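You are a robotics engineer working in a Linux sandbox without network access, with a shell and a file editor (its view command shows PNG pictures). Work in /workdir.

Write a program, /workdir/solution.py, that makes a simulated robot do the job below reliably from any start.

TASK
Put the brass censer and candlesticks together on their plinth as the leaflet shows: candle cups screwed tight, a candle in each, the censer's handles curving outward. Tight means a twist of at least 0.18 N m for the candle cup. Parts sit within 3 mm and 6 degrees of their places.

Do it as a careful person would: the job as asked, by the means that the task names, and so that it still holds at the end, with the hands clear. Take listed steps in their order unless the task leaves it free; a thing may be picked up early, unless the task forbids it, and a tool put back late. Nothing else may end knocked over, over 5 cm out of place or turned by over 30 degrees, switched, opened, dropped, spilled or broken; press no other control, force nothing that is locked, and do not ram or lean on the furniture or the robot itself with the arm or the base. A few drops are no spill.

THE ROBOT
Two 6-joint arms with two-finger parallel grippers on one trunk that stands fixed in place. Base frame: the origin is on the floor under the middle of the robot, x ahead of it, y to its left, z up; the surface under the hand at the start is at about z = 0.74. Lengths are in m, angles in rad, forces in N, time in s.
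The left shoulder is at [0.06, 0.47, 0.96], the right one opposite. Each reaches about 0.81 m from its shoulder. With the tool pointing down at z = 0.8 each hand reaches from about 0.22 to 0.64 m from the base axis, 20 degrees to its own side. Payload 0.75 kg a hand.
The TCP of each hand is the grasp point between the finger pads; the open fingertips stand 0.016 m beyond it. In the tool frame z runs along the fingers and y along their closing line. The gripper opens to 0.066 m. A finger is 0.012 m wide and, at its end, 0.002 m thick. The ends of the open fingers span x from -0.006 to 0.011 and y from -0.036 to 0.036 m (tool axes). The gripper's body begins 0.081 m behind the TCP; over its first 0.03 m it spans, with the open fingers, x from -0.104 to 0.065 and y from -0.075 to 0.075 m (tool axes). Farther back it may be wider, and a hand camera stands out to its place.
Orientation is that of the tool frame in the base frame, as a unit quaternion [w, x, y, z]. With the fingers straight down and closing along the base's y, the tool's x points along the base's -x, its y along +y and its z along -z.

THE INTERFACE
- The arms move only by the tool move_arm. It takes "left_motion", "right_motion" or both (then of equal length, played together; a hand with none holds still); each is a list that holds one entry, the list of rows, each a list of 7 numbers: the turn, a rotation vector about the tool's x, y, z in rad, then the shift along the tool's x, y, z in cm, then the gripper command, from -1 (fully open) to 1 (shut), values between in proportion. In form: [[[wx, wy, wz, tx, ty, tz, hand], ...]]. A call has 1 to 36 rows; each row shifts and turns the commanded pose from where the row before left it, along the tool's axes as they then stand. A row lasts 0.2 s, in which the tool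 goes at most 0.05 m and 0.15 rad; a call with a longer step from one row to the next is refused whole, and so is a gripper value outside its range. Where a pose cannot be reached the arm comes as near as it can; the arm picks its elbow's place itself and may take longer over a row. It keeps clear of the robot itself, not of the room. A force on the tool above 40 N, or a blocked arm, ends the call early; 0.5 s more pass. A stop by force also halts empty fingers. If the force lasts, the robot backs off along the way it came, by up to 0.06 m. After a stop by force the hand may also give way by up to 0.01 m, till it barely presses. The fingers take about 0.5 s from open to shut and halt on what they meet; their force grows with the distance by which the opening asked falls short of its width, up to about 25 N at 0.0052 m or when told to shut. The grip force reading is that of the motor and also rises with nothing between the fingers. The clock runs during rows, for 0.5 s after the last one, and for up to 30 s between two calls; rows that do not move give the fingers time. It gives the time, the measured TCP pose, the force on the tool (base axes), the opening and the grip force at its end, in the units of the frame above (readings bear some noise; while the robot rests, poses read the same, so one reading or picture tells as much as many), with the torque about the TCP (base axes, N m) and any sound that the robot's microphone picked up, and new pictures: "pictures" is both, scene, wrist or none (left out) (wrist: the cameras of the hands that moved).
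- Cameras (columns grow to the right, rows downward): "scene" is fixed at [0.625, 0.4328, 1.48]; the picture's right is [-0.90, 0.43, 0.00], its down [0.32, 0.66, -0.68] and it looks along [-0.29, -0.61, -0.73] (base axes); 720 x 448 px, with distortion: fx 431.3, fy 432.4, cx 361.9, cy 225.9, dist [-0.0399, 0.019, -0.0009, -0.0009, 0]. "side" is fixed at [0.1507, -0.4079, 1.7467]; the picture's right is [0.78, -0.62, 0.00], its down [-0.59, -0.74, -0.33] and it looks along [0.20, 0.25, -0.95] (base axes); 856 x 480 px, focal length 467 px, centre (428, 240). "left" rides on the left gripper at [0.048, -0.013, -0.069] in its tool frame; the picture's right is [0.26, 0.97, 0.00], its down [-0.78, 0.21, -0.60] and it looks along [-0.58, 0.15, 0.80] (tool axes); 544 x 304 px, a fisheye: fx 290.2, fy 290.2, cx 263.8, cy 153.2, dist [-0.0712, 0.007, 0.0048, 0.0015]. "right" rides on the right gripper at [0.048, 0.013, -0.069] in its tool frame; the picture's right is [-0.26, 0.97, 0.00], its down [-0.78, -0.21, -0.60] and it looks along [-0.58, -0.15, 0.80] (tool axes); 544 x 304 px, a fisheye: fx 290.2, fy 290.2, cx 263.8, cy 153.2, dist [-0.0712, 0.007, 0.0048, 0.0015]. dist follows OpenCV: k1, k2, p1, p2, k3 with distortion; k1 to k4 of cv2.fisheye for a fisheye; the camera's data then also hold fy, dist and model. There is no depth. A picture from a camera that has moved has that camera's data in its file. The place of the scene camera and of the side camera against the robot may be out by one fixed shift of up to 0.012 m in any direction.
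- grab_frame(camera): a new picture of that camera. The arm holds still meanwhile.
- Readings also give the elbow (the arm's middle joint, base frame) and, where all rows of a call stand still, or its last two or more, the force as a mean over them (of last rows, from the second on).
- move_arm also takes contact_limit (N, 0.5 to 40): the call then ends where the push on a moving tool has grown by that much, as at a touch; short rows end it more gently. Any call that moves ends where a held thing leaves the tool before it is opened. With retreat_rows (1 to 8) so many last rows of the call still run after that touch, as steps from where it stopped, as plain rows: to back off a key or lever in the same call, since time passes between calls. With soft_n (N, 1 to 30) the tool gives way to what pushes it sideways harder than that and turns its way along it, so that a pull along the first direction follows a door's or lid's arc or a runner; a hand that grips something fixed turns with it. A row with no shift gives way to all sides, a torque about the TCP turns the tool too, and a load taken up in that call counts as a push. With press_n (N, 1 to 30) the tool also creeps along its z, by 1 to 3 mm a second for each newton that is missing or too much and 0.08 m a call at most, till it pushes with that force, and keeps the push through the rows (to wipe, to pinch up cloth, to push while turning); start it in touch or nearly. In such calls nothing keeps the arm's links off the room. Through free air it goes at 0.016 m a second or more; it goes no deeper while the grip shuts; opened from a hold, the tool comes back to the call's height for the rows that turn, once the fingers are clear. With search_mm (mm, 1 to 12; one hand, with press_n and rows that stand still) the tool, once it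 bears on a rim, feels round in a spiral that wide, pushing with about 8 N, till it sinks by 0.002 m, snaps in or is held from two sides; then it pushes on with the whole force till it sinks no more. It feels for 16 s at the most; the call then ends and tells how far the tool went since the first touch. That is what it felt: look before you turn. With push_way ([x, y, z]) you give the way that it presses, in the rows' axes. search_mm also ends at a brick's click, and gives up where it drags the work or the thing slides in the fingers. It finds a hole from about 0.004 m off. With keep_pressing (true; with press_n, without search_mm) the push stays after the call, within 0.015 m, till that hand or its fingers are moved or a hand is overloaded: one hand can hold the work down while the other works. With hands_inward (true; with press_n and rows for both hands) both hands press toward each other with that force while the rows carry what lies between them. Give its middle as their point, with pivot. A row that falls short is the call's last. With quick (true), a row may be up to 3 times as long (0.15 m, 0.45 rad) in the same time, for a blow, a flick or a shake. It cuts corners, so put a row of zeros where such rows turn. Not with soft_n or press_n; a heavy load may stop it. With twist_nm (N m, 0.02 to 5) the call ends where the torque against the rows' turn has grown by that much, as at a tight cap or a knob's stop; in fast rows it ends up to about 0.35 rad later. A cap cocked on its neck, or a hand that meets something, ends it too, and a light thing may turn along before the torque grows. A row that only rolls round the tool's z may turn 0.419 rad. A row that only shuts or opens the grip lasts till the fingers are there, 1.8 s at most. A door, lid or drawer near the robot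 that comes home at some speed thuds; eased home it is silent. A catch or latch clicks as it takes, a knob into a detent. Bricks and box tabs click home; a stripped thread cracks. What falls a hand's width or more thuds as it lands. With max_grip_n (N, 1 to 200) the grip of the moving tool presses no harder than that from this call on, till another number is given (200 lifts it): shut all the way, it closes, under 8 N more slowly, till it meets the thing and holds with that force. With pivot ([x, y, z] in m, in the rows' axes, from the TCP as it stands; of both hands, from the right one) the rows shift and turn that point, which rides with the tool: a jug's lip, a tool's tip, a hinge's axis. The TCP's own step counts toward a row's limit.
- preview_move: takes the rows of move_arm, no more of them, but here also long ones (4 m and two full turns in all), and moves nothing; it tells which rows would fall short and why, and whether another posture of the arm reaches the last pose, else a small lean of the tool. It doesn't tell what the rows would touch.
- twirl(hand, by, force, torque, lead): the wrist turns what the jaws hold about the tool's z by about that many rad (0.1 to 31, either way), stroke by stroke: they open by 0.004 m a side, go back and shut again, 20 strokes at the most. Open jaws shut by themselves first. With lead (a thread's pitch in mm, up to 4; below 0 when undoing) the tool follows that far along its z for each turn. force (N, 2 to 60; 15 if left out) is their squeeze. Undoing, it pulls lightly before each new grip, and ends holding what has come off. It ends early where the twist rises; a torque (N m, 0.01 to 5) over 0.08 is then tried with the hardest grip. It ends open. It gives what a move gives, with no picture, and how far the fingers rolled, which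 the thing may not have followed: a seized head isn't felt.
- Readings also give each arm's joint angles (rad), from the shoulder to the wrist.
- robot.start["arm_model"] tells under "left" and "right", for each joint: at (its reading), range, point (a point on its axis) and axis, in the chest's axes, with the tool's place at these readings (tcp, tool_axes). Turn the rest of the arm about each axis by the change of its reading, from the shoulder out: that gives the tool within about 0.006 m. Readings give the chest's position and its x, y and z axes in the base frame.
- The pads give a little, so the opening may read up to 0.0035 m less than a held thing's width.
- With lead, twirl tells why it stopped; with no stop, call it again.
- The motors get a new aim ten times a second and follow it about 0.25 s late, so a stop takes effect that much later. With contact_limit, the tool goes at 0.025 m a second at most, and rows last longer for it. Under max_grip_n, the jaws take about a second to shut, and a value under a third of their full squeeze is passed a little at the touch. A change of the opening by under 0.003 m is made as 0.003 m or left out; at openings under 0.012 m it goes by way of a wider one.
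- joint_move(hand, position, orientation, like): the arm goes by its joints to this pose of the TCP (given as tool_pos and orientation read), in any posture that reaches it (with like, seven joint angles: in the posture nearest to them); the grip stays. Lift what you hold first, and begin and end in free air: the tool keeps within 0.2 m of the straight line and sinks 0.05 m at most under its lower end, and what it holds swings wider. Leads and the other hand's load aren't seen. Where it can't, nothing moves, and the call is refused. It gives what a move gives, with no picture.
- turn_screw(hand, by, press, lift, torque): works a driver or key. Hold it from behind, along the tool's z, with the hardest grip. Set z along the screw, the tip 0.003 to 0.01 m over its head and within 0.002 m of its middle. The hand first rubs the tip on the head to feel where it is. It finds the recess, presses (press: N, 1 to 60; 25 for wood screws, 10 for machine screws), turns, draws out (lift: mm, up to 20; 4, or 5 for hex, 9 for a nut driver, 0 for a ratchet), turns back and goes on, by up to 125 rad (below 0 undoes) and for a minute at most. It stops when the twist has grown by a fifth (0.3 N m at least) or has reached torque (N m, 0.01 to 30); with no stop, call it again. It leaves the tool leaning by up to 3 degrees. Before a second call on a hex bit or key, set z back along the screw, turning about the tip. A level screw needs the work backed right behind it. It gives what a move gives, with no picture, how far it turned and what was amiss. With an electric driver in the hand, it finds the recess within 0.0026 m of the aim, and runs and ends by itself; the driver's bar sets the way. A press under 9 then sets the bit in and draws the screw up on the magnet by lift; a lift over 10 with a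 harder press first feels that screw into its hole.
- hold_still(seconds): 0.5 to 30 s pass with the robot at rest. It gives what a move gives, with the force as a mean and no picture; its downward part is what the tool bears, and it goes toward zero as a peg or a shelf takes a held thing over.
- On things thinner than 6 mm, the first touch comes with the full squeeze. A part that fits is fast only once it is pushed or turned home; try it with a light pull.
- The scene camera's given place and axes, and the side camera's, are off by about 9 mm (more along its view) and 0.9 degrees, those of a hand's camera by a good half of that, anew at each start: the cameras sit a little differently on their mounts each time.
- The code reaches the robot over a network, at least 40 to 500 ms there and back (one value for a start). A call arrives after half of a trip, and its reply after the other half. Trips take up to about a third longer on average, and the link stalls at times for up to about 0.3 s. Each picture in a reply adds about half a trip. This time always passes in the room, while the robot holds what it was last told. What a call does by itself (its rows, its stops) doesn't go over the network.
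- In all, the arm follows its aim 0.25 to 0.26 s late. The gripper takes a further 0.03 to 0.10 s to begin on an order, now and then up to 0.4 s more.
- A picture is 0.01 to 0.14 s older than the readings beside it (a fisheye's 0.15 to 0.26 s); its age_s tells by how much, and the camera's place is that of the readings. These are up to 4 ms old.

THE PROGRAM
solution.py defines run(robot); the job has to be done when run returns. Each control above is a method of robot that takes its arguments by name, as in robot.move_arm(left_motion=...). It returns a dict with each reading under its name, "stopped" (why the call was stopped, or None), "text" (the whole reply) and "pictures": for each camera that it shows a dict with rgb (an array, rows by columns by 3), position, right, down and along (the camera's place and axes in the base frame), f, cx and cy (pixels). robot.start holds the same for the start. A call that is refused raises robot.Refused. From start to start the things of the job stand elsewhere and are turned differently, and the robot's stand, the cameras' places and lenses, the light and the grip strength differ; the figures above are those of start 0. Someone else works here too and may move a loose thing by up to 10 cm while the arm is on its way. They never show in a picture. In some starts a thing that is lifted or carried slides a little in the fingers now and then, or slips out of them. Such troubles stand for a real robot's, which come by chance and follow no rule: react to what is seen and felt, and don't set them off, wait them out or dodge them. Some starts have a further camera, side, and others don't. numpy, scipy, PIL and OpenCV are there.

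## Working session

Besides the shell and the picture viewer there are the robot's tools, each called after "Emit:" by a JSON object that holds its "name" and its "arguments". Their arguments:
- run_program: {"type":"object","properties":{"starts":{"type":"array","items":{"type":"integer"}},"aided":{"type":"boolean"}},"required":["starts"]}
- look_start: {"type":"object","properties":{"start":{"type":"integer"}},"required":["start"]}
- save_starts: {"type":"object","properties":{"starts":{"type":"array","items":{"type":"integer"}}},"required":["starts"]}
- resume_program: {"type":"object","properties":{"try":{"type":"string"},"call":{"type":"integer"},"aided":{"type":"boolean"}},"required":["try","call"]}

Start 0 reads:
clock: 0.0
left_tool_pos: [0.3524, 0.0281, 0.9592]
left_orientation: [-0.005, 0.0, 1.0, 0.006]
left_contact_force: [1.5, -1.5, 0.3]
left_moment: [0.06, 0.01, 0.02]
left_gripper_width: 0.0659
left_finger_force: 0.1
left_joint angles: [0.986, 0.67, 0.0, 0.899, 0.002, 1.588, 0.984]
left_elbow: [0.189, 0.276, 1.158]
right_tool_pos: [0.386, -0.3226, 1.0113]
right_orientation: [-0.005, -0.001, 1.0, -0.002]
right_contact_force: [0.4, 0.7, 1.3]
right_moment: [0.01, -0.02, -0.01]
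right_gripper_width: 0.0659
right_finger_force: 0.0
right_joint angles: [0.424, 0.014, 0.0, 1.717, 0.002, 1.421, 0.421]
right_elbow: [0.1181, -0.444, 1.2592]
chest position: [0.0001, 0.0, 0.96]
chest axes: [[1.0, 0.0, 0.0], [0.0, 1.0, 0.0], [0.0, 0.0, 1.0]]
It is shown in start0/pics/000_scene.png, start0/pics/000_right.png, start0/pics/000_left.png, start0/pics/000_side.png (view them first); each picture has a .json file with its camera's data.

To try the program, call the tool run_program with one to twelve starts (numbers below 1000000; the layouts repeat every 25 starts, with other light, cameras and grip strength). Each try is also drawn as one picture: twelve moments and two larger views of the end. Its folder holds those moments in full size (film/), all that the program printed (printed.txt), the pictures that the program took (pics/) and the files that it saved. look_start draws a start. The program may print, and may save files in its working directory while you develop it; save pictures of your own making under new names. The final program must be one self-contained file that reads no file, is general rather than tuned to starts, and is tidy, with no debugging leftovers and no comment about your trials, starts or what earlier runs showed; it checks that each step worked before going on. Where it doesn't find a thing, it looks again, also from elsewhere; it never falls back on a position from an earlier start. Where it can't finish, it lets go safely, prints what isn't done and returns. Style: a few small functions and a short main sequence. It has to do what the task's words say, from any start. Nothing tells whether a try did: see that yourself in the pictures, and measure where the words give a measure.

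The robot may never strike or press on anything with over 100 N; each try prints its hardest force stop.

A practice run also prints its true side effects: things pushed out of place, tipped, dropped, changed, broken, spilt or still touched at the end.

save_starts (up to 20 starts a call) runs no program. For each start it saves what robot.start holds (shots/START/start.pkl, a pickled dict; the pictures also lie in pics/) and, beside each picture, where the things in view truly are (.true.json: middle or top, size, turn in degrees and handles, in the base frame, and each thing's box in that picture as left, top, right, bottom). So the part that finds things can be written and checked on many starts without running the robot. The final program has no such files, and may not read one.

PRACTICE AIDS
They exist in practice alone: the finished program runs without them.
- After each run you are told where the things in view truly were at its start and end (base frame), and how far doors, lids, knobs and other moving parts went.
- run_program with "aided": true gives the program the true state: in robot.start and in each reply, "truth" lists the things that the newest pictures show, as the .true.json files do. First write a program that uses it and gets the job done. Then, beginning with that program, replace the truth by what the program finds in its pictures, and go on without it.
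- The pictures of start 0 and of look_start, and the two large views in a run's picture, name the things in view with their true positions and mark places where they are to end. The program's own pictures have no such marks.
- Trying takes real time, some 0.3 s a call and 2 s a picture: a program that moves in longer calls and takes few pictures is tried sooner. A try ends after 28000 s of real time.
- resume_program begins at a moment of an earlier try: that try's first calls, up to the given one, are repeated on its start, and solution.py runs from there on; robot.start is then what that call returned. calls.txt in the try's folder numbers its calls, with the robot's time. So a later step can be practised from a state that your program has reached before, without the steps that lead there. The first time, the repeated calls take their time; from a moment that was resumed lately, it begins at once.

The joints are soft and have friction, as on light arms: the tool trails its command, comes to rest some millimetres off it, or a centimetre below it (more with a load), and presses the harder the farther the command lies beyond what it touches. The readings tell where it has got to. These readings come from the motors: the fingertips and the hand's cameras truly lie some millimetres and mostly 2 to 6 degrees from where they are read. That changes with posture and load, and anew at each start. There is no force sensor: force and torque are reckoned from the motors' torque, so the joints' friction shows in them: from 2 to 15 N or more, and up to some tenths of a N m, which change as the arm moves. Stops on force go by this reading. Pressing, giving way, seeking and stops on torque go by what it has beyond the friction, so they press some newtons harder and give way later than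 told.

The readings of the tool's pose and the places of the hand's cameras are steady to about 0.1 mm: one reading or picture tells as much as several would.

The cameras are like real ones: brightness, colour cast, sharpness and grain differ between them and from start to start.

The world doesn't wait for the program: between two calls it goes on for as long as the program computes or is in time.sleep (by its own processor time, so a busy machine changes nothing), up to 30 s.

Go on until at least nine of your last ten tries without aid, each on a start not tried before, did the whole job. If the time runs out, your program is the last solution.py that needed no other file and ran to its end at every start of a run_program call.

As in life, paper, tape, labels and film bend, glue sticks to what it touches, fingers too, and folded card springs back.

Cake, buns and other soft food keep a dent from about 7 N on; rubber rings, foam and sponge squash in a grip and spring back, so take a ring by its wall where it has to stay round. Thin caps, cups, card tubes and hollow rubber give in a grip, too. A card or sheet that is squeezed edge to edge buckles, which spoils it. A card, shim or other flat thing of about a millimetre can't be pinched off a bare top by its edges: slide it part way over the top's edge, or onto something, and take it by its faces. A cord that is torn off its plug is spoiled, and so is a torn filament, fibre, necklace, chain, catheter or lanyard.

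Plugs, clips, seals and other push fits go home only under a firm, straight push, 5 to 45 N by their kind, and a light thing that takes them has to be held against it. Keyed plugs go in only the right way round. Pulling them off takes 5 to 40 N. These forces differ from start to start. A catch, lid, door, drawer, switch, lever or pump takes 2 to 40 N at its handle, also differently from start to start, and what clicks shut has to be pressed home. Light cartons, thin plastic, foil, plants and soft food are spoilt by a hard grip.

```bash
cd /workdir && ls -laR . | head -50 && cat start0/pics/*.json && nproc && python3 -c "import cv2, scipy, numpy; print(cv2.__version__, scipy.__version__, numpy.__version__)"
```

```text
.:
total 16
drwxr-xr-x  4 agent agent 4096 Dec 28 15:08 .
drwxr-xr-x 22 root  root  4096 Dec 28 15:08 ..
drwxr-xr-x  2 agent agent 4096 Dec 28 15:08 pics
drwxr-xr-x  3 agent agent 4096 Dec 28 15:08 start0

./pics:
total 8
drwxr-xr-x 2 agent agent 4096 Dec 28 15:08 .
drwxr-xr-x 4 agent agent 4096 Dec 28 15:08 ..

./start0:
total 12
drwxr-xr-x 3 agent agent 4096 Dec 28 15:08 .
drwxr-xr-x 4 agent agent 4096 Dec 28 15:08 ..
drwxr-xr-x 2 agent agent 4096 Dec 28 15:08 pics

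./start0/pics:
total 1556
drwxr-xr-x 2 agent agent   4096 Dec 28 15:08 .
drwxr-xr-x 3 agent agent   4096 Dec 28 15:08 ..
-rw-r--r-- 1 agent agent    272 Jan  1  1970 000_left.json
-rw-r--r-- 1 agent agent 261693 Jan  1  1970 000_left.png
-rw-r--r-- 1 agent agent    274 Jan  1  1970 000_right.json
-rw-r--r-- 1 agent agent 275355 Jan  1  1970 000_right.png
-rw-r--r-- 1 agent agent    272 Jan  1  1970 000_scene.json
-rw-r--r-- 1 agent agent 456305 Jan  1  1970 000_scene.png
-rw-r--r-- 1 agent agent    199 Jan  1  1970 000_side.json
-rw-r--r-- 1 agent agent 565327 Jan  1  1970 000_side.png
{"position": [0.3054, 0.0144, 1.0287], "right": [-0.2544, 0.967, 0.0132], "down": [0.7816, 0.1976, 0.5916], "along": [0.5696, 0.1608, -0.8061], "f": 290.2, "cx": 263.8, "cy": 153.2, "fy": 290.2, "dist": [-0.0712, 0.007, 0.0048, 0.0015], "model": "fisheye", "age_s": 0.182}{"position": [0.3382, -0.3097, 1.0807], "right": [0.2557, 0.9668, -0.006], "down": [0.7815, -0.203, 0.5899], "along": [0.5691, -0.1555, -0.8075], "f": 290.2, "cx": 263.8, "cy": 153.2, "fy": 290.2, "dist": [-0.0712, 0.007, 0.0048, 0.0015], "model": "fisheye", "age_s": 0.206}{"position": [0.625, 0.4328, 1.48], "right": [-0.9022, 0.4314, 0.0], "down": [0.317, 0.663, -0.6782], "along": [-0.2926, -0.6118, -0.7349], "f": 431.3, "cx": 361.9, "cy": 225.9, "fy": 432.4, "dist": [-0.0399, 0.019, -0.0009, -0.0009, 0], "model": "radial", "age_s": 0.052}{"position": [0.1507, -0.4079, 1.7467], "right": [0.7815, -0.6239, 0.0], "down": [-0.5899, -0.7389, -0.3256], "along": [0.2031, 0.2544, -0.9455], "f": 467.2, "cx": 428.0, "cy": 240.0, "age_s": 0.078}2
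4.12.0 1.16.1 2.3.5
```

View /workdir/start0/pics/000_scene.png

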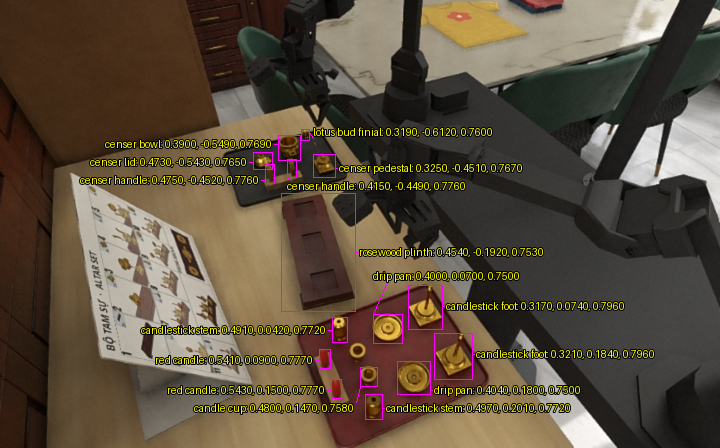

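View /workdir/start0/pics/000_side.png

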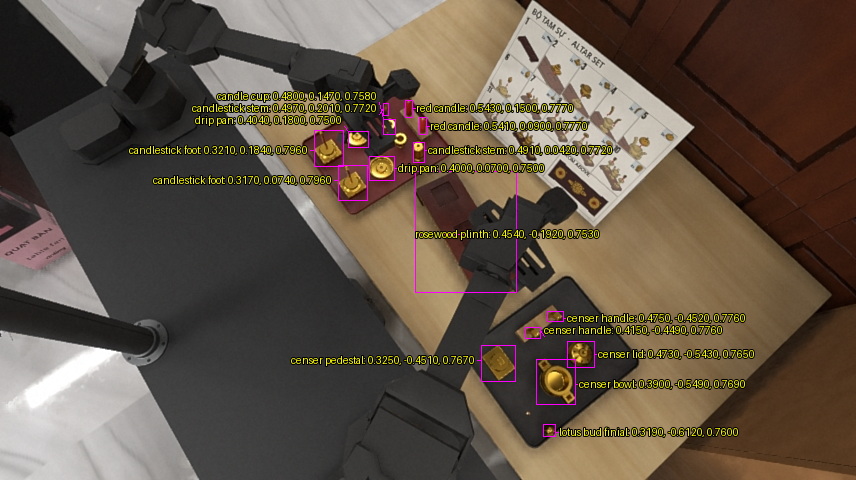

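View /workdir/start0/pics/000_left.png

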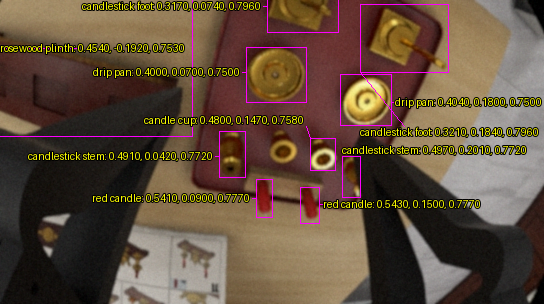

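View /workdir/start0/pics/000_right.png

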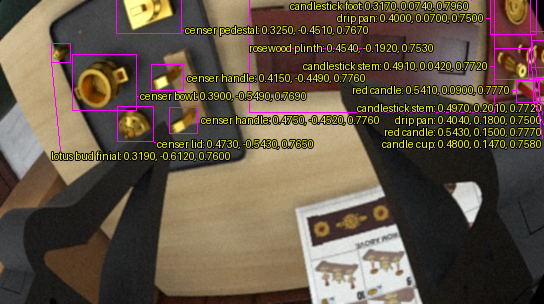

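Emit:
{"name": "save_starts", "arguments": {"starts": [0,1,2,3,4,5,6,7,8,9,10,11,12,13,14,15,16,17,18,19]}}

```text
shots/0: start.pkl, pics/000_scene.true.json, pics/000_right.true.json, pics/000_left.true.json, pics/000_side.true.json
shots/1: start.pkl, pics/000_scene.true.json, pics/000_right.true.json, pics/000_left.true.json, pics/000_side.true.json
shots/2: start.pkl, pics/000_scene.true.json, pics/000_right.true.json, pics/000_left.true.json, pics/000_side.true.json
shots/3: start.pkl, pics/000_scene.true.json, pics/000_right.true.json, pics/000_left.true.json, pics/000_side.true.json
shots/4: start.pkl, pics/000_scene.true.json, pics/000_right.true.json, pics/000_left.true.json, pics/000_side.true.json
shots/5: start.pkl, pics/000_scene.true.json, pics/000_right.true.json, pics/000_left.true.json, pics/000_side.true.json
shots/6: start.pkl, pics/000_scene.true.json, pics/000_right.true.json, pics/000_left.true.json, pics/000_side.true.json
shots/7: start.pkl, pics/000_scene.true.json, pics/000_right.true.json, pics/000_left.true.json, pics/000_side.true.json
shots/8: start.pkl, pics/000_scene.true.json, pics/000_right.true.json, pics/000_left.true.json, pics/000_side.true.json
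shots/9: start.pkl, pics/000_scene.true.json, pics/000_right.true.json, pics/000_left.true.json, pics/000_side.true.json
shots/10: start.pkl, pics/000_scene.true.json, pics/000_right.true.json, pics/000_left.true.json, pics/000_side.true.json
shots/11: start.pkl, pics/000_scene.true.json, pics/000_right.true.json, pics/000_left.true.json, pics/000_side.true.json
shots/12: start.pkl, pics/000_scene.true.json, pics/000_right.true.json, pics/000_left.true.json, pics/000_side.true.json
shots/13: start.pkl, pics/000_scene.true.json, pics/000_right.true.json, pics/000_left.true.json, pics/000_side.true.json
shots/14: start.pkl, pics/000_scene.true.json, pics/000_right.true.json, pics/000_left.true.json, pics/000_side.true.json
shots/15: start.pkl, pics/000_scene.true.json, pics/000_right.true.json, pics/000_left.true.json, pics/000_side.true.json
shots/16: start.pkl, pics/000_scene.true.json, pics/000_right.true.json, pics/000_left.true.json, pics/000_side.true.json
shots/17: start.pkl, pics/000_scene.true.json, pics/000_right.true.json, pics/000_left.true.json, pics/000_side.true.json
shots/18: start.pkl, pics/000_scene.true.json, pics/000_right.true.json, pics/000_left.true.json, pics/000_side.true.json
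shots/19: start.pkl, pics/000_scene.true.json, pics/000_right.true.json, pics/000_left.true.json, pics/000_side.true.json
```

```bash
cd /workdir && ls -R shots | head -30; cat shots/0/pics/*scene.true.json; free -g; pip list 2>/dev/null | head -80; which gcc g++ cc
```

```text
shots:
0
1
10
11
12
13
14
15
16
17
18
19
2
3
4
5
6
7
8
9

shots/0:
pics
start.pkl

shots/0/pics:
000_left.json
000_left.png
000_left.true.json
{"time_s": 0.0, "things": [{"name": "rosewood plinth", "centre": [0.454, -0.192, 0.753], "size": [0.314, 0.112, 0.026], "yaw": -100.0, "tilt": 0, "foot_top_z": [0.74, 0.766], "box": [281, 193, 355, 311]}, {"name": "candlestick foot", "centre": [0.321, 0.184, 0.796], "size": [0.05, 0.05, 0.104], "yaw": -92.0, "tilt": 0, "foot_top_z": [0.744, 0.848], "box": [434, 333, 472, 379]}, {"name": "candlestick stem", "centre": [0.497, 0.201, 0.772], "size": [0.028, 0.028, 0.056], "yaw": -92.0, "tilt": 0, "foot_top_z": [0.744, 0.8], "box": [365, 394, 382, 419]}, {"name": "drip pan", "centre": [0.404, 0.18, 0.75], "size": [0.058, 0.058, 0.012], "yaw": -92.0, "tilt": 0, "foot_top_z": [0.744, 0.756], "box": [397, 361, 430, 394]}, {"name": "red candle", "centre": [0.543, 0.15, 0.777], "size": [0.016, 0.016, 0.06], "yaw": -92.0, "tilt": 0, "foot_top_z": [0.747, 0.807], "box": [331, 379, 341, 398]}, {"name": "candlestick foot", "centre": [0.317, 0.074, 0.796], "size": [0.05, 0.05, 0.104], "yaw": -92.0, "tilt": 0, "foot_top_z": [0.744, 0.848], "box": [408, 285, 442, 329]}, {"name": "candlestick stem", "centre": [0.491, 0.042, 0.772], "size": [0.028, 0.028, 0.056], "yaw": -92.0, "tilt": 0, "foot_top_z": [0.744, 0.8], "box": [332, 317, 347, 342]}, {"name": "drip pan", "centre": [0.4, 0.07, 0.75], "size": [0.058, 0.058, 0.012], "yaw": -92.0, "tilt": 0, "foot_top_z": [0.744, 0.756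], "box": [373, 314, 402, 343]}, {"name": "red candle", "centre": [0.541, 0.09, 0.777], "size": [0.016, 0.016, 0.06], "yaw": -92.0, "tilt": 0, "foot_top_z": [0.747, 0.807], "box": [319, 349, 330, 368]}, {"name": "censer pedestal", "centre": [0.325, -0.451, 0.767], "size": [0.058, 0.044, 0.046], "yaw": -93.0, "tilt": 0, "foot_top_z": [0.744, 0.79], "box": [313, 154, 335, 177]}, {"name": "censer bowl", "centre": [0.39, -0.549, 0.769], "size": [0.094, 0.06, 0.05], "yaw": -93.0, "tilt": 0, "foot_top_z": [0.744, 0.794], "box": [278, 135, 300, 160]}, {"name": "censer handle", "centre": [0.415, -0.449, 0.776], "size": [0.023, 0.012, 0.059], "yaw": -93.0, "tilt": 2, "foot_top_z": [0.746, 0.806], "box": [287, 159, 296, 177]}, {"name": "censer handle", "centre": [0.475, -0.452, 0.776], "size": [0.023, 0.012, 0.059], "yaw": -93.0, "tilt": 2, "foot_top_z": [0.746, 0.806], "box": [265, 164, 274, 183]}, {"name": "censer lid", "centre": [0.473, -0.543, 0.765], "size": [0.053, 0.053, 0.042], "yaw": -48.0, "tilt": 0, "foot_top_z": [0.744, 0.786], "box": [253, 152, 272, 169]}, {"name": "lotus bud finial", "centre": [0.319, -0.612, 0.76], "size": [0.021, 0.021, 0.032], "yaw": 78.0, "tilt": 0, "foot_top_z": [0.744, 0.776], "box": [301, 129, 309, 140]}, {"name": "candle cup", "centre": [0.48, 0.147, 0.758], "size": [0.026, 0.026, 0.029], "yaw": -92.0, "tilt": 0, "foot_top_z": [0.744, 0.773], "box": [360, 367, 377, 386]}]}               total        used        free      shared  buff/cache   available
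Mem:               3           0           3           0           0           3
Swap:              0           0           0which: no gcc in (/usr/local/sbin:/usr/local/bin:/usr/sbin:/usr/bin:/sbin:/bin)
which: no g++ in (/usr/local/sbin:/usr/local/bin:/usr/sbin:/usr/bin:/sbin:/bin)
which: no cc in (/usr/local/sbin:/usr/local/bin:/usr/sbin:/usr/bin:/sbin:/bin)
```

Emit:
{"name": "save_starts", "arguments": {"starts": [20,21,22,23,24,25,26,27,28,29,30,31,32,33,34,35,36,37,38,39]}}

```text
shots/20: start.pkl, pics/000_scene.true.json, pics/000_right.true.json, pics/000_left.true.json, pics/000_side.true.json
shots/21: start.pkl, pics/000_scene.true.json, pics/000_right.true.json, pics/000_left.true.json, pics/000_side.true.json
shots/22: start.pkl, pics/000_scene.true.json, pics/000_right.true.json, pics/000_left.true.json, pics/000_side.true.json
shots/23: start.pkl, pics/000_scene.true.json, pics/000_right.true.json, pics/000_left.true.json, pics/000_side.true.json
shots/24: start.pkl, pics/000_scene.true.json, pics/000_right.true.json, pics/000_left.true.json, pics/000_side.true.json
shots/25: start.pkl, pics/000_scene.true.json, pics/000_right.true.json, pics/000_left.true.json, pics/000_side.true.json
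shots/26: start.pkl, pics/000_scene.true.json, pics/000_right.true.json, pics/000_left.true.json, pics/000_side.true.json
shots/27: start.pkl, pics/000_scene.true.json, pics/000_right.true.json, pics/000_left.true.json, pics/000_side.true.json
shots/28: start.pkl, pics/000_scene.true.json, pics/000_right.true.json, pics/000_left.true.json, pics/000_side.true.json
shots/29: start.pkl, pics/000_scene.true.json, pics/000_right.true.json, pics/000_left.true.json, pics/000_side.true.json
shots/30: start.pkl, pics/000_scene.true.json, pics/000_right.true.json, pics/000_left.true.json, pics/000_side.true.json
shots/31: start.pkl, pics/000_scene.true.json, pics/000_right.true.json, pics/000_left.true.json, pics/000_side.true.json
shots/32: start.pkl, pics/000_scene.true.json, pics/000_right.true.json, pics/000_left.true.json, pics/000_side.true.json
shots/33: start.pkl, pics/000_scene.true.json, pics/000_right.true.json, pics/000_left.true.json, pics/000_side.true.json
shots/34: start.pkl, pics/000_scene.true.json, pics/000_right.true.json, pics/000_left.true.json, pics/000_side.true.json
shots/35: start.pkl, pics/000_scene.true.json, pics/000_right.true.json, pics/000_left.true.json, pics/000_side.true.json
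shots/36: start.pkl, pics/000_scene.true.json, pics/000_right.true.json, pics/000_left.true.json, pics/000_side.true.json
shots/37: start.pkl, pics/000_scene.true.json, pics/000_right.true.json, pics/000_left.true.json, pics/000_side.true.json
shots/38: start.pkl, pics/000_scene.true.json, pics/000_right.true.json, pics/000_left.true.json, pics/000_side.true.json
shots/39: start.pkl, pics/000_scene.true.json, pics/000_right.true.json, pics/000_left.true.json, pics/000_side.true.json
```

```bash
cd /workdir && python3 -c "
import pickle, numpy as np
d=pickle.load(open('shots/0/start.pkl','rb'))
for k,v in d.items():
    if k=='pictures':
        for c,p in v.items():
            print(c,{a:(b.shape if a=='rgb' else b) for a,b in p.items()})
    else: print(k,repr(v))
"
python3 -c "help('modules')" 2>/dev/null | head -80; python3 --version
python3 - <<'E'
import json,glob
for s in range(40):
    T={}
    for f in glob.glob(f'/workdir/shots/{s}/pics/*.true.json'):
        for t in json.load(open(f))['things']:
            T[(t['name'],tuple(t['centre']))]=t
    print(s,len(glob.glob(f'/workdir/shots/{s}/pics/*.true.json')),len(T))
    if s<4 or s==25:
        for k in sorted(T): 
            t=dict(T[k]); t.pop('box'); print('   ',t)
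E
```

```text
stopped None
text 'clock: 0.0\nleft_tool_pos: [0.3524, 0.0281, 0.9592]\nleft_orientation: [-0.005, 0.0, 1.0, 0.006]\nleft_contact_force: [1.5, -1.5, 0.3]\nleft_moment: [0.06, 0.01, 0.02]\nleft_gripper_width: 0.0659\nleft_finger_force: 0.1\nleft_joint angles: [0.986, 0.67, 0.0, 0.899, 0.002, 1.588, 0.984]\nleft_elbow: [0.189, 0.276, 1.158]\nright_tool_pos: [0.386, -0.3226, 1.0113]\nright_orientation: [-0.005, -0.001, 1.0, -0.002]\nright_contact_force: [0.4, 0.7, 1.3]\nright_moment: [0.01, -0.02, -0.01]\nright_gripper_width: 0.0659\nright_finger_force: 0.0\nright_joint angles: [0.424, 0.014, 0.0, 1.717, 0.002, 1.421, 0.421]\nright_elbow: [0.1181, -0.444, 1.2592]\nchest position: [0.0001, 0.0, 0.96]\nchest axes: [[1.0, 0.0, 0.0], [0.0, 1.0, 0.0], [0.0, 0.0, 1.0]]'
clock 0.0
left_tool_pos [0.3524, 0.0281, 0.9592]
left_orientation [-0.005, 0.0, 1.0, 0.006]
left_contact_force [1.5, -1.5, 0.3]
left_moment [0.06, 0.01, 0.02]
left_gripper_width 0.0659
left_finger_force 0.1
left_joint angles [0.986, 0.67, 0.0, 0.899, 0.002, 1.588, 0.984]
left_elbow [0.189, 0.276, 1.158]
right_tool_pos [0.386, -0.3226, 1.0113]
right_orientation [-0.005, -0.001, 1.0, -0.002]
right_contact_force [0.4, 0.7, 1.3]
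right_moment [0.01, -0.02, -0.01]
right_gripper_width 0.0659
right_finger_force 0.0
right_joint angles [0.424, 0.014, 0.0, 1.717, 0.002, 1.421, 0.421]
right_elbow [0.1181, -0.444, 1.2592]
chest position [0.0001, 0.0, 0.96]
chest axes [[1.0, 0.0, 0.0], [0.0, 1.0, 0.0], [0.0, 0.0, 1.0]]
scene {'position': array([0.625 , 0.4328, 1.48  ]), 'right': array([-0.9022,  0.4314,  0.    ]), 'down': array([ 0.317 ,  0.663 , -0.6782]), 'along': array([-0.2926, -0.6118, -0.7349]), 'f': 431.3, 'cx': 361.9, 'cy': 225.9, 'fy': 432.4, 'dist': array([-0.0399,  0.019 , -0.0009, -0.0009,  0.    ]), 'model': 'radial', 'age_s': 0.052, 'rgb': (448, 720, 3)}
right {'position': array([ 0.3382, -0.3097,  1.0807]), 'right': array([ 0.2557,  0.9668, -0.006 ]), 'down': array([ 0.7815, -0.203 ,  0.5899]), 'along': array([ 0.5691, -0.1555, -0.8075]), 'f': 290.2, 'cx': 263.8, 'cy': 153.2, 'fy': 290.2, 'dist': array([-0.0712,  0.007 ,  0.0048,  0.0015]), 'model': 'fisheye', 'age_s': 0.206, 'rgb': (304, 544, 3)}
left {'position': array([0.3054, 0.0144, 1.0287]), 'right': array([-0.2544,  0.967 ,  0.0132]), 'down': array([0.7816, 0.1976, 0.5916]), 'along': array([ 0.5696,  0.1608, -0.8061]), 'f': 290.2, 'cx': 263.8, 'cy': 153.2, 'fy': 290.2, 'dist': array([-0.0712,  0.007 ,  0.0048,  0.0015]), 'model': 'fisheye', 'age_s': 0.182, 'rgb': (304, 544, 3)}
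side {'position': array([ 0.1507, -0.4079,  1.7467]), 'right': array([ 0.7815, -0.6239,  0.    ]), 'down': array([-0.5899, -0.7389, -0.3256]), 'along': array([ 0.2031,  0.2544, -0.9455]), 'f': 467.2, 'cx': 428.0, 'cy': 240.0, 'age_s': 0.078, 'rgb': (480, 856, 3)}
arm_model {'left': {'at': [0.98559, 0.67003, 0.0, 0.89815, 0.00227, 1.5886, 0.98437], 'range': [[-3.05433, 3.05433], [-1.81514, 1.22173], [0.0, 0.0], [0.03491, 3.10669], [-3.05433, 3.05433], [-1.8326, 2.19911], [-3.05433, 3.05433]], 'point': [[0.06, 0.47, -0.048], [0.06, 0.47, 0.0], [0.06, 0.47, 0.0], [0.1887, 0.2758, 0.1981], [0.2992, 0.1091, 0.1987], [0.3544, 0.0257, 0.1989], [0.3533, 0.0269, 0.0942]], 'axis': [[0.0, 0.0, -1.0], [0.8336, 0.5523, 0.0], [0.0, 0.0, 0.0], [0.8336, 0.5523, 0.0], [-0.5523, 0.8336, -0.0026], [0.8336, 0.5523, -0.0022], [0.0103, -0.0115, 0.9999]], 'slides': [False, False, False, False, False, False, False], 'tcp': [0.3524, 0.028, -0.0008], 'tool_axes': [[-1.0, 0.0005, 0.0095], [0.0006, 0.9999, 0.0115], [-0.0095, 0.0115, -0.9999]]}, 'right': {'at': [0.42359, 0.01396, 0.0, 1.71758, 0.00157, 1.4214, 0.42132], 'range': [[-3.05433, 3.05433], [-1.81514, 1.22173], [0.0, 0.0], [0.03491, 3.10669], [-3.05433, 3.05433], [-1.8326, 2.19911], [-3.05433, 3.05433]], 'point': [[0.06, -0.47, -0.0481], [0.06, -0.47, 0.0], [0.06, -0.47, 0.0], [0.1181, -0.4438, 0.2991], [0.2981, -0.3627, 0.2671], [0.3881, -0.3221, 0.2511], [0.3869, -0.3224, 0.1464]], 'axis': [[0.0, 0.0, 1.0], [-0.411, 0.9116, 0.0], [0.0, 0.0, 0.0], [-0.411, 0.9116, 0.0], [0.8999, 0.4057, -0.16], [-0.4108, 0.9117, 0.0016], [-0.0109, -0.0031, -0.9999]], 'slides': [False, False, False, False, False, False, False], 'tcp': [0.386, -0.3227, 0.0514], 'tool_axes': [[-0.9999, -0.0011, 0.0101], [-0.0012, 1.0, -0.0031], [-0.0101, -0.0031, -0.9999]]}}

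Please wait a moment while I gather a list of all available modules...

OpenGL              _stat               fcntl               readline
PIL                 _statistics         filecmp             reprlib
__future__          _string             fileinput           resource
__hello__           _strptime           fnmatch             rlcompleter
__phello__          _struct             fractions           robot_link
_abc                _suggestions        fsspec              runpy
_aix_support        _symtable           ftplib              sched
_android_support    _sysconfig          functools           scipy
_apple_support      _sysconfigdata__linux_x86_64-linux-gnu gc                  secrets
_ast                _testbuffer         genericpath         select
_asyncio            _testcapi           getopt              selectors
_bisect             _testclinic         getpass             shelve
_blake2             _testclinic_limited gettext             shlex
_bz2                _testexternalinspection glfw                shutil
_codecs             _testimportmultiple glob                signal
_codecs_cn          _testinternalcapi   graphlib            site
_codecs_hk          _testlimitedcapi    grp                 smtplib
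_codecs_iso2022     _testmultiphase     gzip                socket
_codecs_jp          _testsinglephase    hashlib             socketserver
_codecs_kr          _thread             heapq               sqlite3
_codecs_tw          _threading_local    hmac                sre_compile
_collections        _tokenize           html                sre_constants
_collections_abc    _tracemalloc        http                sre_parse
_colorize           _typing             idlelib             ssl
_compat_pickle      _uuid               imaplib             stat
_compression        _warnings           importlib           statistics
_contextvars        _weakref            importlib_resources string
_csv                _weakrefset         inspect             stringprep
_ctypes             _xxtestfuzz         io                  struct
_ctypes_test        _zoneinfo           ipaddress           subprocess
_curses             abc                 itertools           symtable
_curses_panel       absl                json                sys
_datetime           antigravity         keyword             sysconfig
_dbm                argparse            linecache           syslog
_decimal            array               locale              tabnanny
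_elementtree        ast                 logging             tarfile
_functools          asyncio             lzma                tempfile
_gdbm               atexit              mailbox             termios
_hashlib            base64              marshal             test
_heapq              bdb                 math                textwrap
_imp                binascii            mimetypes           this
_interpchannels     bisect              mmap                threading
_interpqueues       builtins            modulefinder        time
_interpreters       bz2                 mujoco              timeit
_io                 cProfile            multiprocessing     tkinter
_ios_support        calendar            netrc               token
_json               cmath               ntpath              tokenize
_locale             cmd                 nturl2path          tomllib
_lsprof             code                numbers             trace
_lzma               codecs              numpy               traceback
_markupbase         codeop              opcode              tracemalloc
_md5                collections         operator            tty
_multibytecodec     colorsys            optparse            turtle
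_multiprocessing    compileall          os                  turtledemo
_opcode             concurrent          pathlib             types
_opcode_metadata    configparser        pdb                 typing
_operator           contextlib          pickle              typing_extensions
_osx_support        contextvars         pickletools         unicodedata
_pickle             copy                pkgutil             unittest
_posixshmem         copyreg             platform            urllib
_posixsubprocess    csv                 plistlib            uuid
_py_abc             ctypes              poplib              venv
_pydatetime         curses              posix               warnings
_pydecimal          cv2                 posixpath           wave
_pyio               dataclasses         pprint              weakref
_pylong             datetime            profile             webbrowser
_pyrepl             dbm                 pstats              wsgiref
_queue              decimal             pty                 xml
_random             difflib             pwd                 xmlrpc
_sha1               dis                 py_compile          xxlimited
_sha2               doctest             pyclbr              xxlimited_35
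_sha3               email               pydoc               xxsubtype
_signal             encodings           pydoc_data          zipapp
_sitebuiltins       ensurepip           pyexpat             zipfile
_socket             enum                queue               zipimport
_sqlite3            errno               quopri              zipp
_sre                etils               random              zlib
Python 3.13.15
0 4 16
    {'name': 'candle cup', 'centre': [0.48, 0.147, 0.758], 'size': [0.026, 0.026, 0.029], 'yaw': -92.0, 'tilt': 0, 'foot_top_z': [0.744, 0.773]}
    {'name': 'candlestick foot', 'centre': [0.317, 0.074, 0.796], 'size': [0.05, 0.05, 0.104], 'yaw': -92.0, 'tilt': 0, 'foot_top_z': [0.744, 0.848]}
    {'name': 'candlestick foot', 'centre': [0.321, 0.184, 0.796], 'size': [0.05, 0.05, 0.104], 'yaw': -92.0, 'tilt': 0, 'foot_top_z': [0.744, 0.848]}
    {'name': 'candlestick stem', 'centre': [0.491, 0.042, 0.772], 'size': [0.028, 0.028, 0.056], 'yaw': -92.0, 'tilt': 0, 'foot_top_z': [0.744, 0.8]}
    {'name': 'candlestick stem', 'centre': [0.497, 0.201, 0.772], 'size': [0.028, 0.028, 0.056], 'yaw': -92.0, 'tilt': 0, 'foot_top_z': [0.744, 0.8]}Traceback (most recent call last):
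  File "<stdin>", line 10, in <module>
KeyError: 'box'
```

```bash
cd /workdir; python3 - <<'E'
import json,glob
for s in range(40):
    T={}
    for f in glob.glob(f'/workdir/shots/{s}/pics/*.true.json'):
        for t in json.load(open(f))['things']:
            T[(t['name'],tuple(t.get('centre',())))]=t
    print(s,len(glob.glob(f'/workdir/shots/{s}/pics/*.true.json')),len(T),end=' | ')
    if s in(1,2,25):
        print()
        for k in sorted(T): 
            t=dict(T[k]); t.pop('box',None); print('   ',list(t.values()))
E
```

```text
0 4 16 | 1 4 16 | 
    ['candle cup', [0.435, 0.085, 0.758], [0.026, 0.026, 0.029], -90.0, 0, [0.744, 0.773]]
    ['candlestick foot', [0.275, 0.005, 0.796], [0.05, 0.05, 0.104], -90.0, 0, [0.744, 0.848]]
    ['candlestick foot', [0.275, 0.115, 0.796], [0.05, 0.05, 0.104], -90.0, 0, [0.744, 0.848]]
    ['candlestick stem', [0.45, -0.02, 0.772], [0.028, 0.028, 0.056], -90.0, 0, [0.744, 0.8]]
    ['candlestick stem', [0.45, 0.14, 0.772], [0.028, 0.028, 0.056], -90.0, 0, [0.744, 0.8]]
    ['censer bowl', [0.349, -0.6, 0.769], [0.094, 0.06, 0.05], -90.0, 0, [0.744, 0.794]]
    ['censer handle', [0.369, -0.498, 0.776], [0.023, 0.012, 0.059], -90.0, 2, [0.746, 0.806]]
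    ['censer handle', [0.429, -0.498, 0.776], [0.023, 0.012, 0.059], -90.0, 2, [0.746, 0.806]]
    ['censer lid', [0.471, -0.627, 0.765], [0.053, 0.053, 0.042], -147.0, 0, [0.744, 0.786]]
    ['censer pedestal', [0.279, -0.505, 0.767], [0.058, 0.044, 0.046], -90.0, 0, [0.744, 0.79]]
    ['drip pan', [0.358, 0.005, 0.75], [0.058, 0.058, 0.012], -90.0, 0, [0.744, 0.756]]
    ['drip pan', [0.358, 0.115, 0.75], [0.058, 0.058, 0.012], -90.0, 0, [0.744, 0.756]]
    ['lotus bud finial', [0.292, -0.597, 0.76], [0.021, 0.021, 0.032], 73.0, 0, [0.744, 0.776]]
    ['red candle', [0.498, 0.03, 0.777], [0.016, 0.016, 0.06], -90.0, 0, [0.747, 0.807]]
    ['red candle', [0.498, 0.09, 0.777], [0.016, 0.016, 0.06], -90.0, 0, [0.747, 0.807]]
    ['rosewood plinth', [0.427, -0.261, 0.753], [0.314, 0.112, 0.026], 134.0, 0, [0.74, 0.766]]
2 4 16 | 
    ['candle cup', [0.485, 0.135, 0.758], [0.026, 0.026, 0.029], -90.0, 0, [0.744, 0.773]]
    ['candlestick foot', [0.325, 0.055, 0.796], [0.05, 0.05, 0.104], -90.0, 0, [0.744, 0.848]]
    ['candlestick foot', [0.325, 0.165, 0.796], [0.05, 0.05, 0.104], -90.0, 0, [0.744, 0.848]]
    ['candlestick stem', [0.5, 0.03, 0.772], [0.028, 0.028, 0.056], -90.0, 0, [0.744, 0.8]]
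    ['candlestick stem', [0.5, 0.19, 0.772], [0.028, 0.028, 0.056], -90.0, 0, [0.744, 0.8]]
    ['censer bowl', [0.391, -0.556, 0.769], [0.094, 0.06, 0.05], -85.0, 0, [0.744, 0.794]]
    ['censer handle', [0.402, -0.454, 0.776], [0.023, 0.012, 0.059], -85.0, 2, [0.746, 0.806]]
    ['censer handle', [0.462, -0.449, 0.776], [0.023, 0.012, 0.059], -85.0, 2, [0.746, 0.806]]
    ['censer lid', [0.493, -0.561, 0.765], [0.053, 0.053, 0.042], 90.0, 0, [0.744, 0.786]]
    ['censer pedestal', [0.346, -0.469, 0.767], [0.058, 0.044, 0.046], -77.0, 0, [0.744, 0.79]]
    ['drip pan', [0.408, 0.055, 0.75], [0.058, 0.058, 0.012], -90.0, 0, [0.744, 0.756]]
    ['drip pan', [0.408, 0.165, 0.75], [0.058, 0.058, 0.012], -90.0, 0, [0.744, 0.756]]
    ['lotus bud finial', [0.296, -0.526, 0.76], [0.021, 0.021, 0.032], -36.0, 0, [0.744, 0.776]]
    ['red candle', [0.548, 0.08, 0.777], [0.016, 0.016, 0.06], -90.0, 0, [0.747, 0.807]]
    ['red candle', [0.548, 0.14, 0.777], [0.016, 0.016, 0.06], -90.0, 0, [0.747, 0.807]]
    ['rosewood plinth', [0.437, -0.199, 0.753], [0.314, 0.112, 0.026], -98.0, 0, [0.74, 0.766]]
3 4 16 | 4 4 16 | 5 4 16 | 6 4 16 | 7 4 16 | 8 4 16 | 9 4 16 | 10 4 16 | 11 4 16 | 12 4 16 | 13 4 16 | 14 4 16 | 15 4 16 | 16 4 16 | 17 4 16 | 18 4 16 | 19 4 16 | 20 4 16 | 21 4 16 | 22 4 16 | 23 4 16 | 24 4 16 | 25 4 16 | 
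    ['candle cup', [0.48, 0.147, 0.758], [0.026, 0.026, 0.029], -92.0, 0, [0.744, 0.773]]
    ['candlestick foot', [0.317, 0.074, 0.796], [0.05, 0.05, 0.104], -92.0, 0, [0.744, 0.848]]
    ['candlestick foot', [0.321, 0.184, 0.796], [0.05, 0.05, 0.104], -92.0, 0, [0.744, 0.848]]
    ['candlestick stem', [0.491, 0.042, 0.772], [0.028, 0.028, 0.056], -92.0, 0, [0.744, 0.8]]
    ['candlestick stem', [0.497, 0.201, 0.772], [0.028, 0.028, 0.056], -92.0, 0, [0.744, 0.8]]
    ['censer bowl', [0.39, -0.549, 0.769], [0.094, 0.06, 0.05], -93.0, 0, [0.744, 0.794]]
    ['censer handle', [0.415, -0.449, 0.776], [0.023, 0.012, 0.059], -93.0, 2, [0.746, 0.806]]
    ['censer handle', [0.475, -0.452, 0.776], [0.023, 0.012, 0.059], -93.0, 2, [0.746, 0.806]]
    ['censer lid', [0.474, -0.543, 0.765], [0.053, 0.053, 0.042], -48.0, 0, [0.744, 0.786]]
    ['censer pedestal', [0.325, -0.451, 0.767], [0.058, 0.044, 0.046], -93.0, 0, [0.744, 0.79]]
    ['drip pan', [0.4, 0.071, 0.75], [0.058, 0.058, 0.012], -92.0, 0, [0.744, 0.756]]
    ['drip pan', [0.404, 0.18, 0.75], [0.058, 0.058, 0.012], -92.0, 0, [0.744, 0.756]]
    ['lotus bud finial', [0.319, -0.612, 0.76], [0.021, 0.021, 0.032], 78.0, 0, [0.744, 0.776]]
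    ['red candle', [0.541, 0.09, 0.777], [0.016, 0.016, 0.06], -92.0, 0, [0.747, 0.807]]
    ['red candle', [0.543, 0.15, 0.777], [0.016, 0.016, 0.06], -92.0, 0, [0.747, 0.807]]
    ['rosewood plinth', [0.454, -0.192, 0.753], [0.314, 0.112, 0.026], -100.0, 0, [0.74, 0.766]]
26 4 16 | 27 4 16 | 28 4 16 | 29 4 16 | 30 4 16 | 31 4 16 | 32 4 16 | 33 4 16 | 34 4 16 | 35 4 16 | 36 4 16 | 37 4 16 | 38 4 16 | 39 4 16 | 
```

```bash
cd /workdir && mkdir -p tmp && python3 - <<'E'
import cv2,numpy as np
im=cv2.imread('shots/0/pics/000_side.png')
src=np.float32([[533,-2],[694,126],[590,230],[469,133]])
M=cv2.getPerspectiveTransform(src,np.float32([[0,0],[1200,0],[1200,850],[0,850]]))
cv2.imwrite('tmp/a.png',cv2.warpPerspective(im,M,(1200,850),flags=cv2.INTER_CUBIC))
ims=[cv2.resize(cv2.imread(f'shots/{s}/pics/000_scene.png'),(540,336),interpolation=cv2.INTER_AREA) for s in range(1,13)]
cv2.imwrite('tmp/b.png',np.vstack([np.hstack(ims[i*3:i*3+3]) for i in range(4)]))
E
```

```text
(no output)
```

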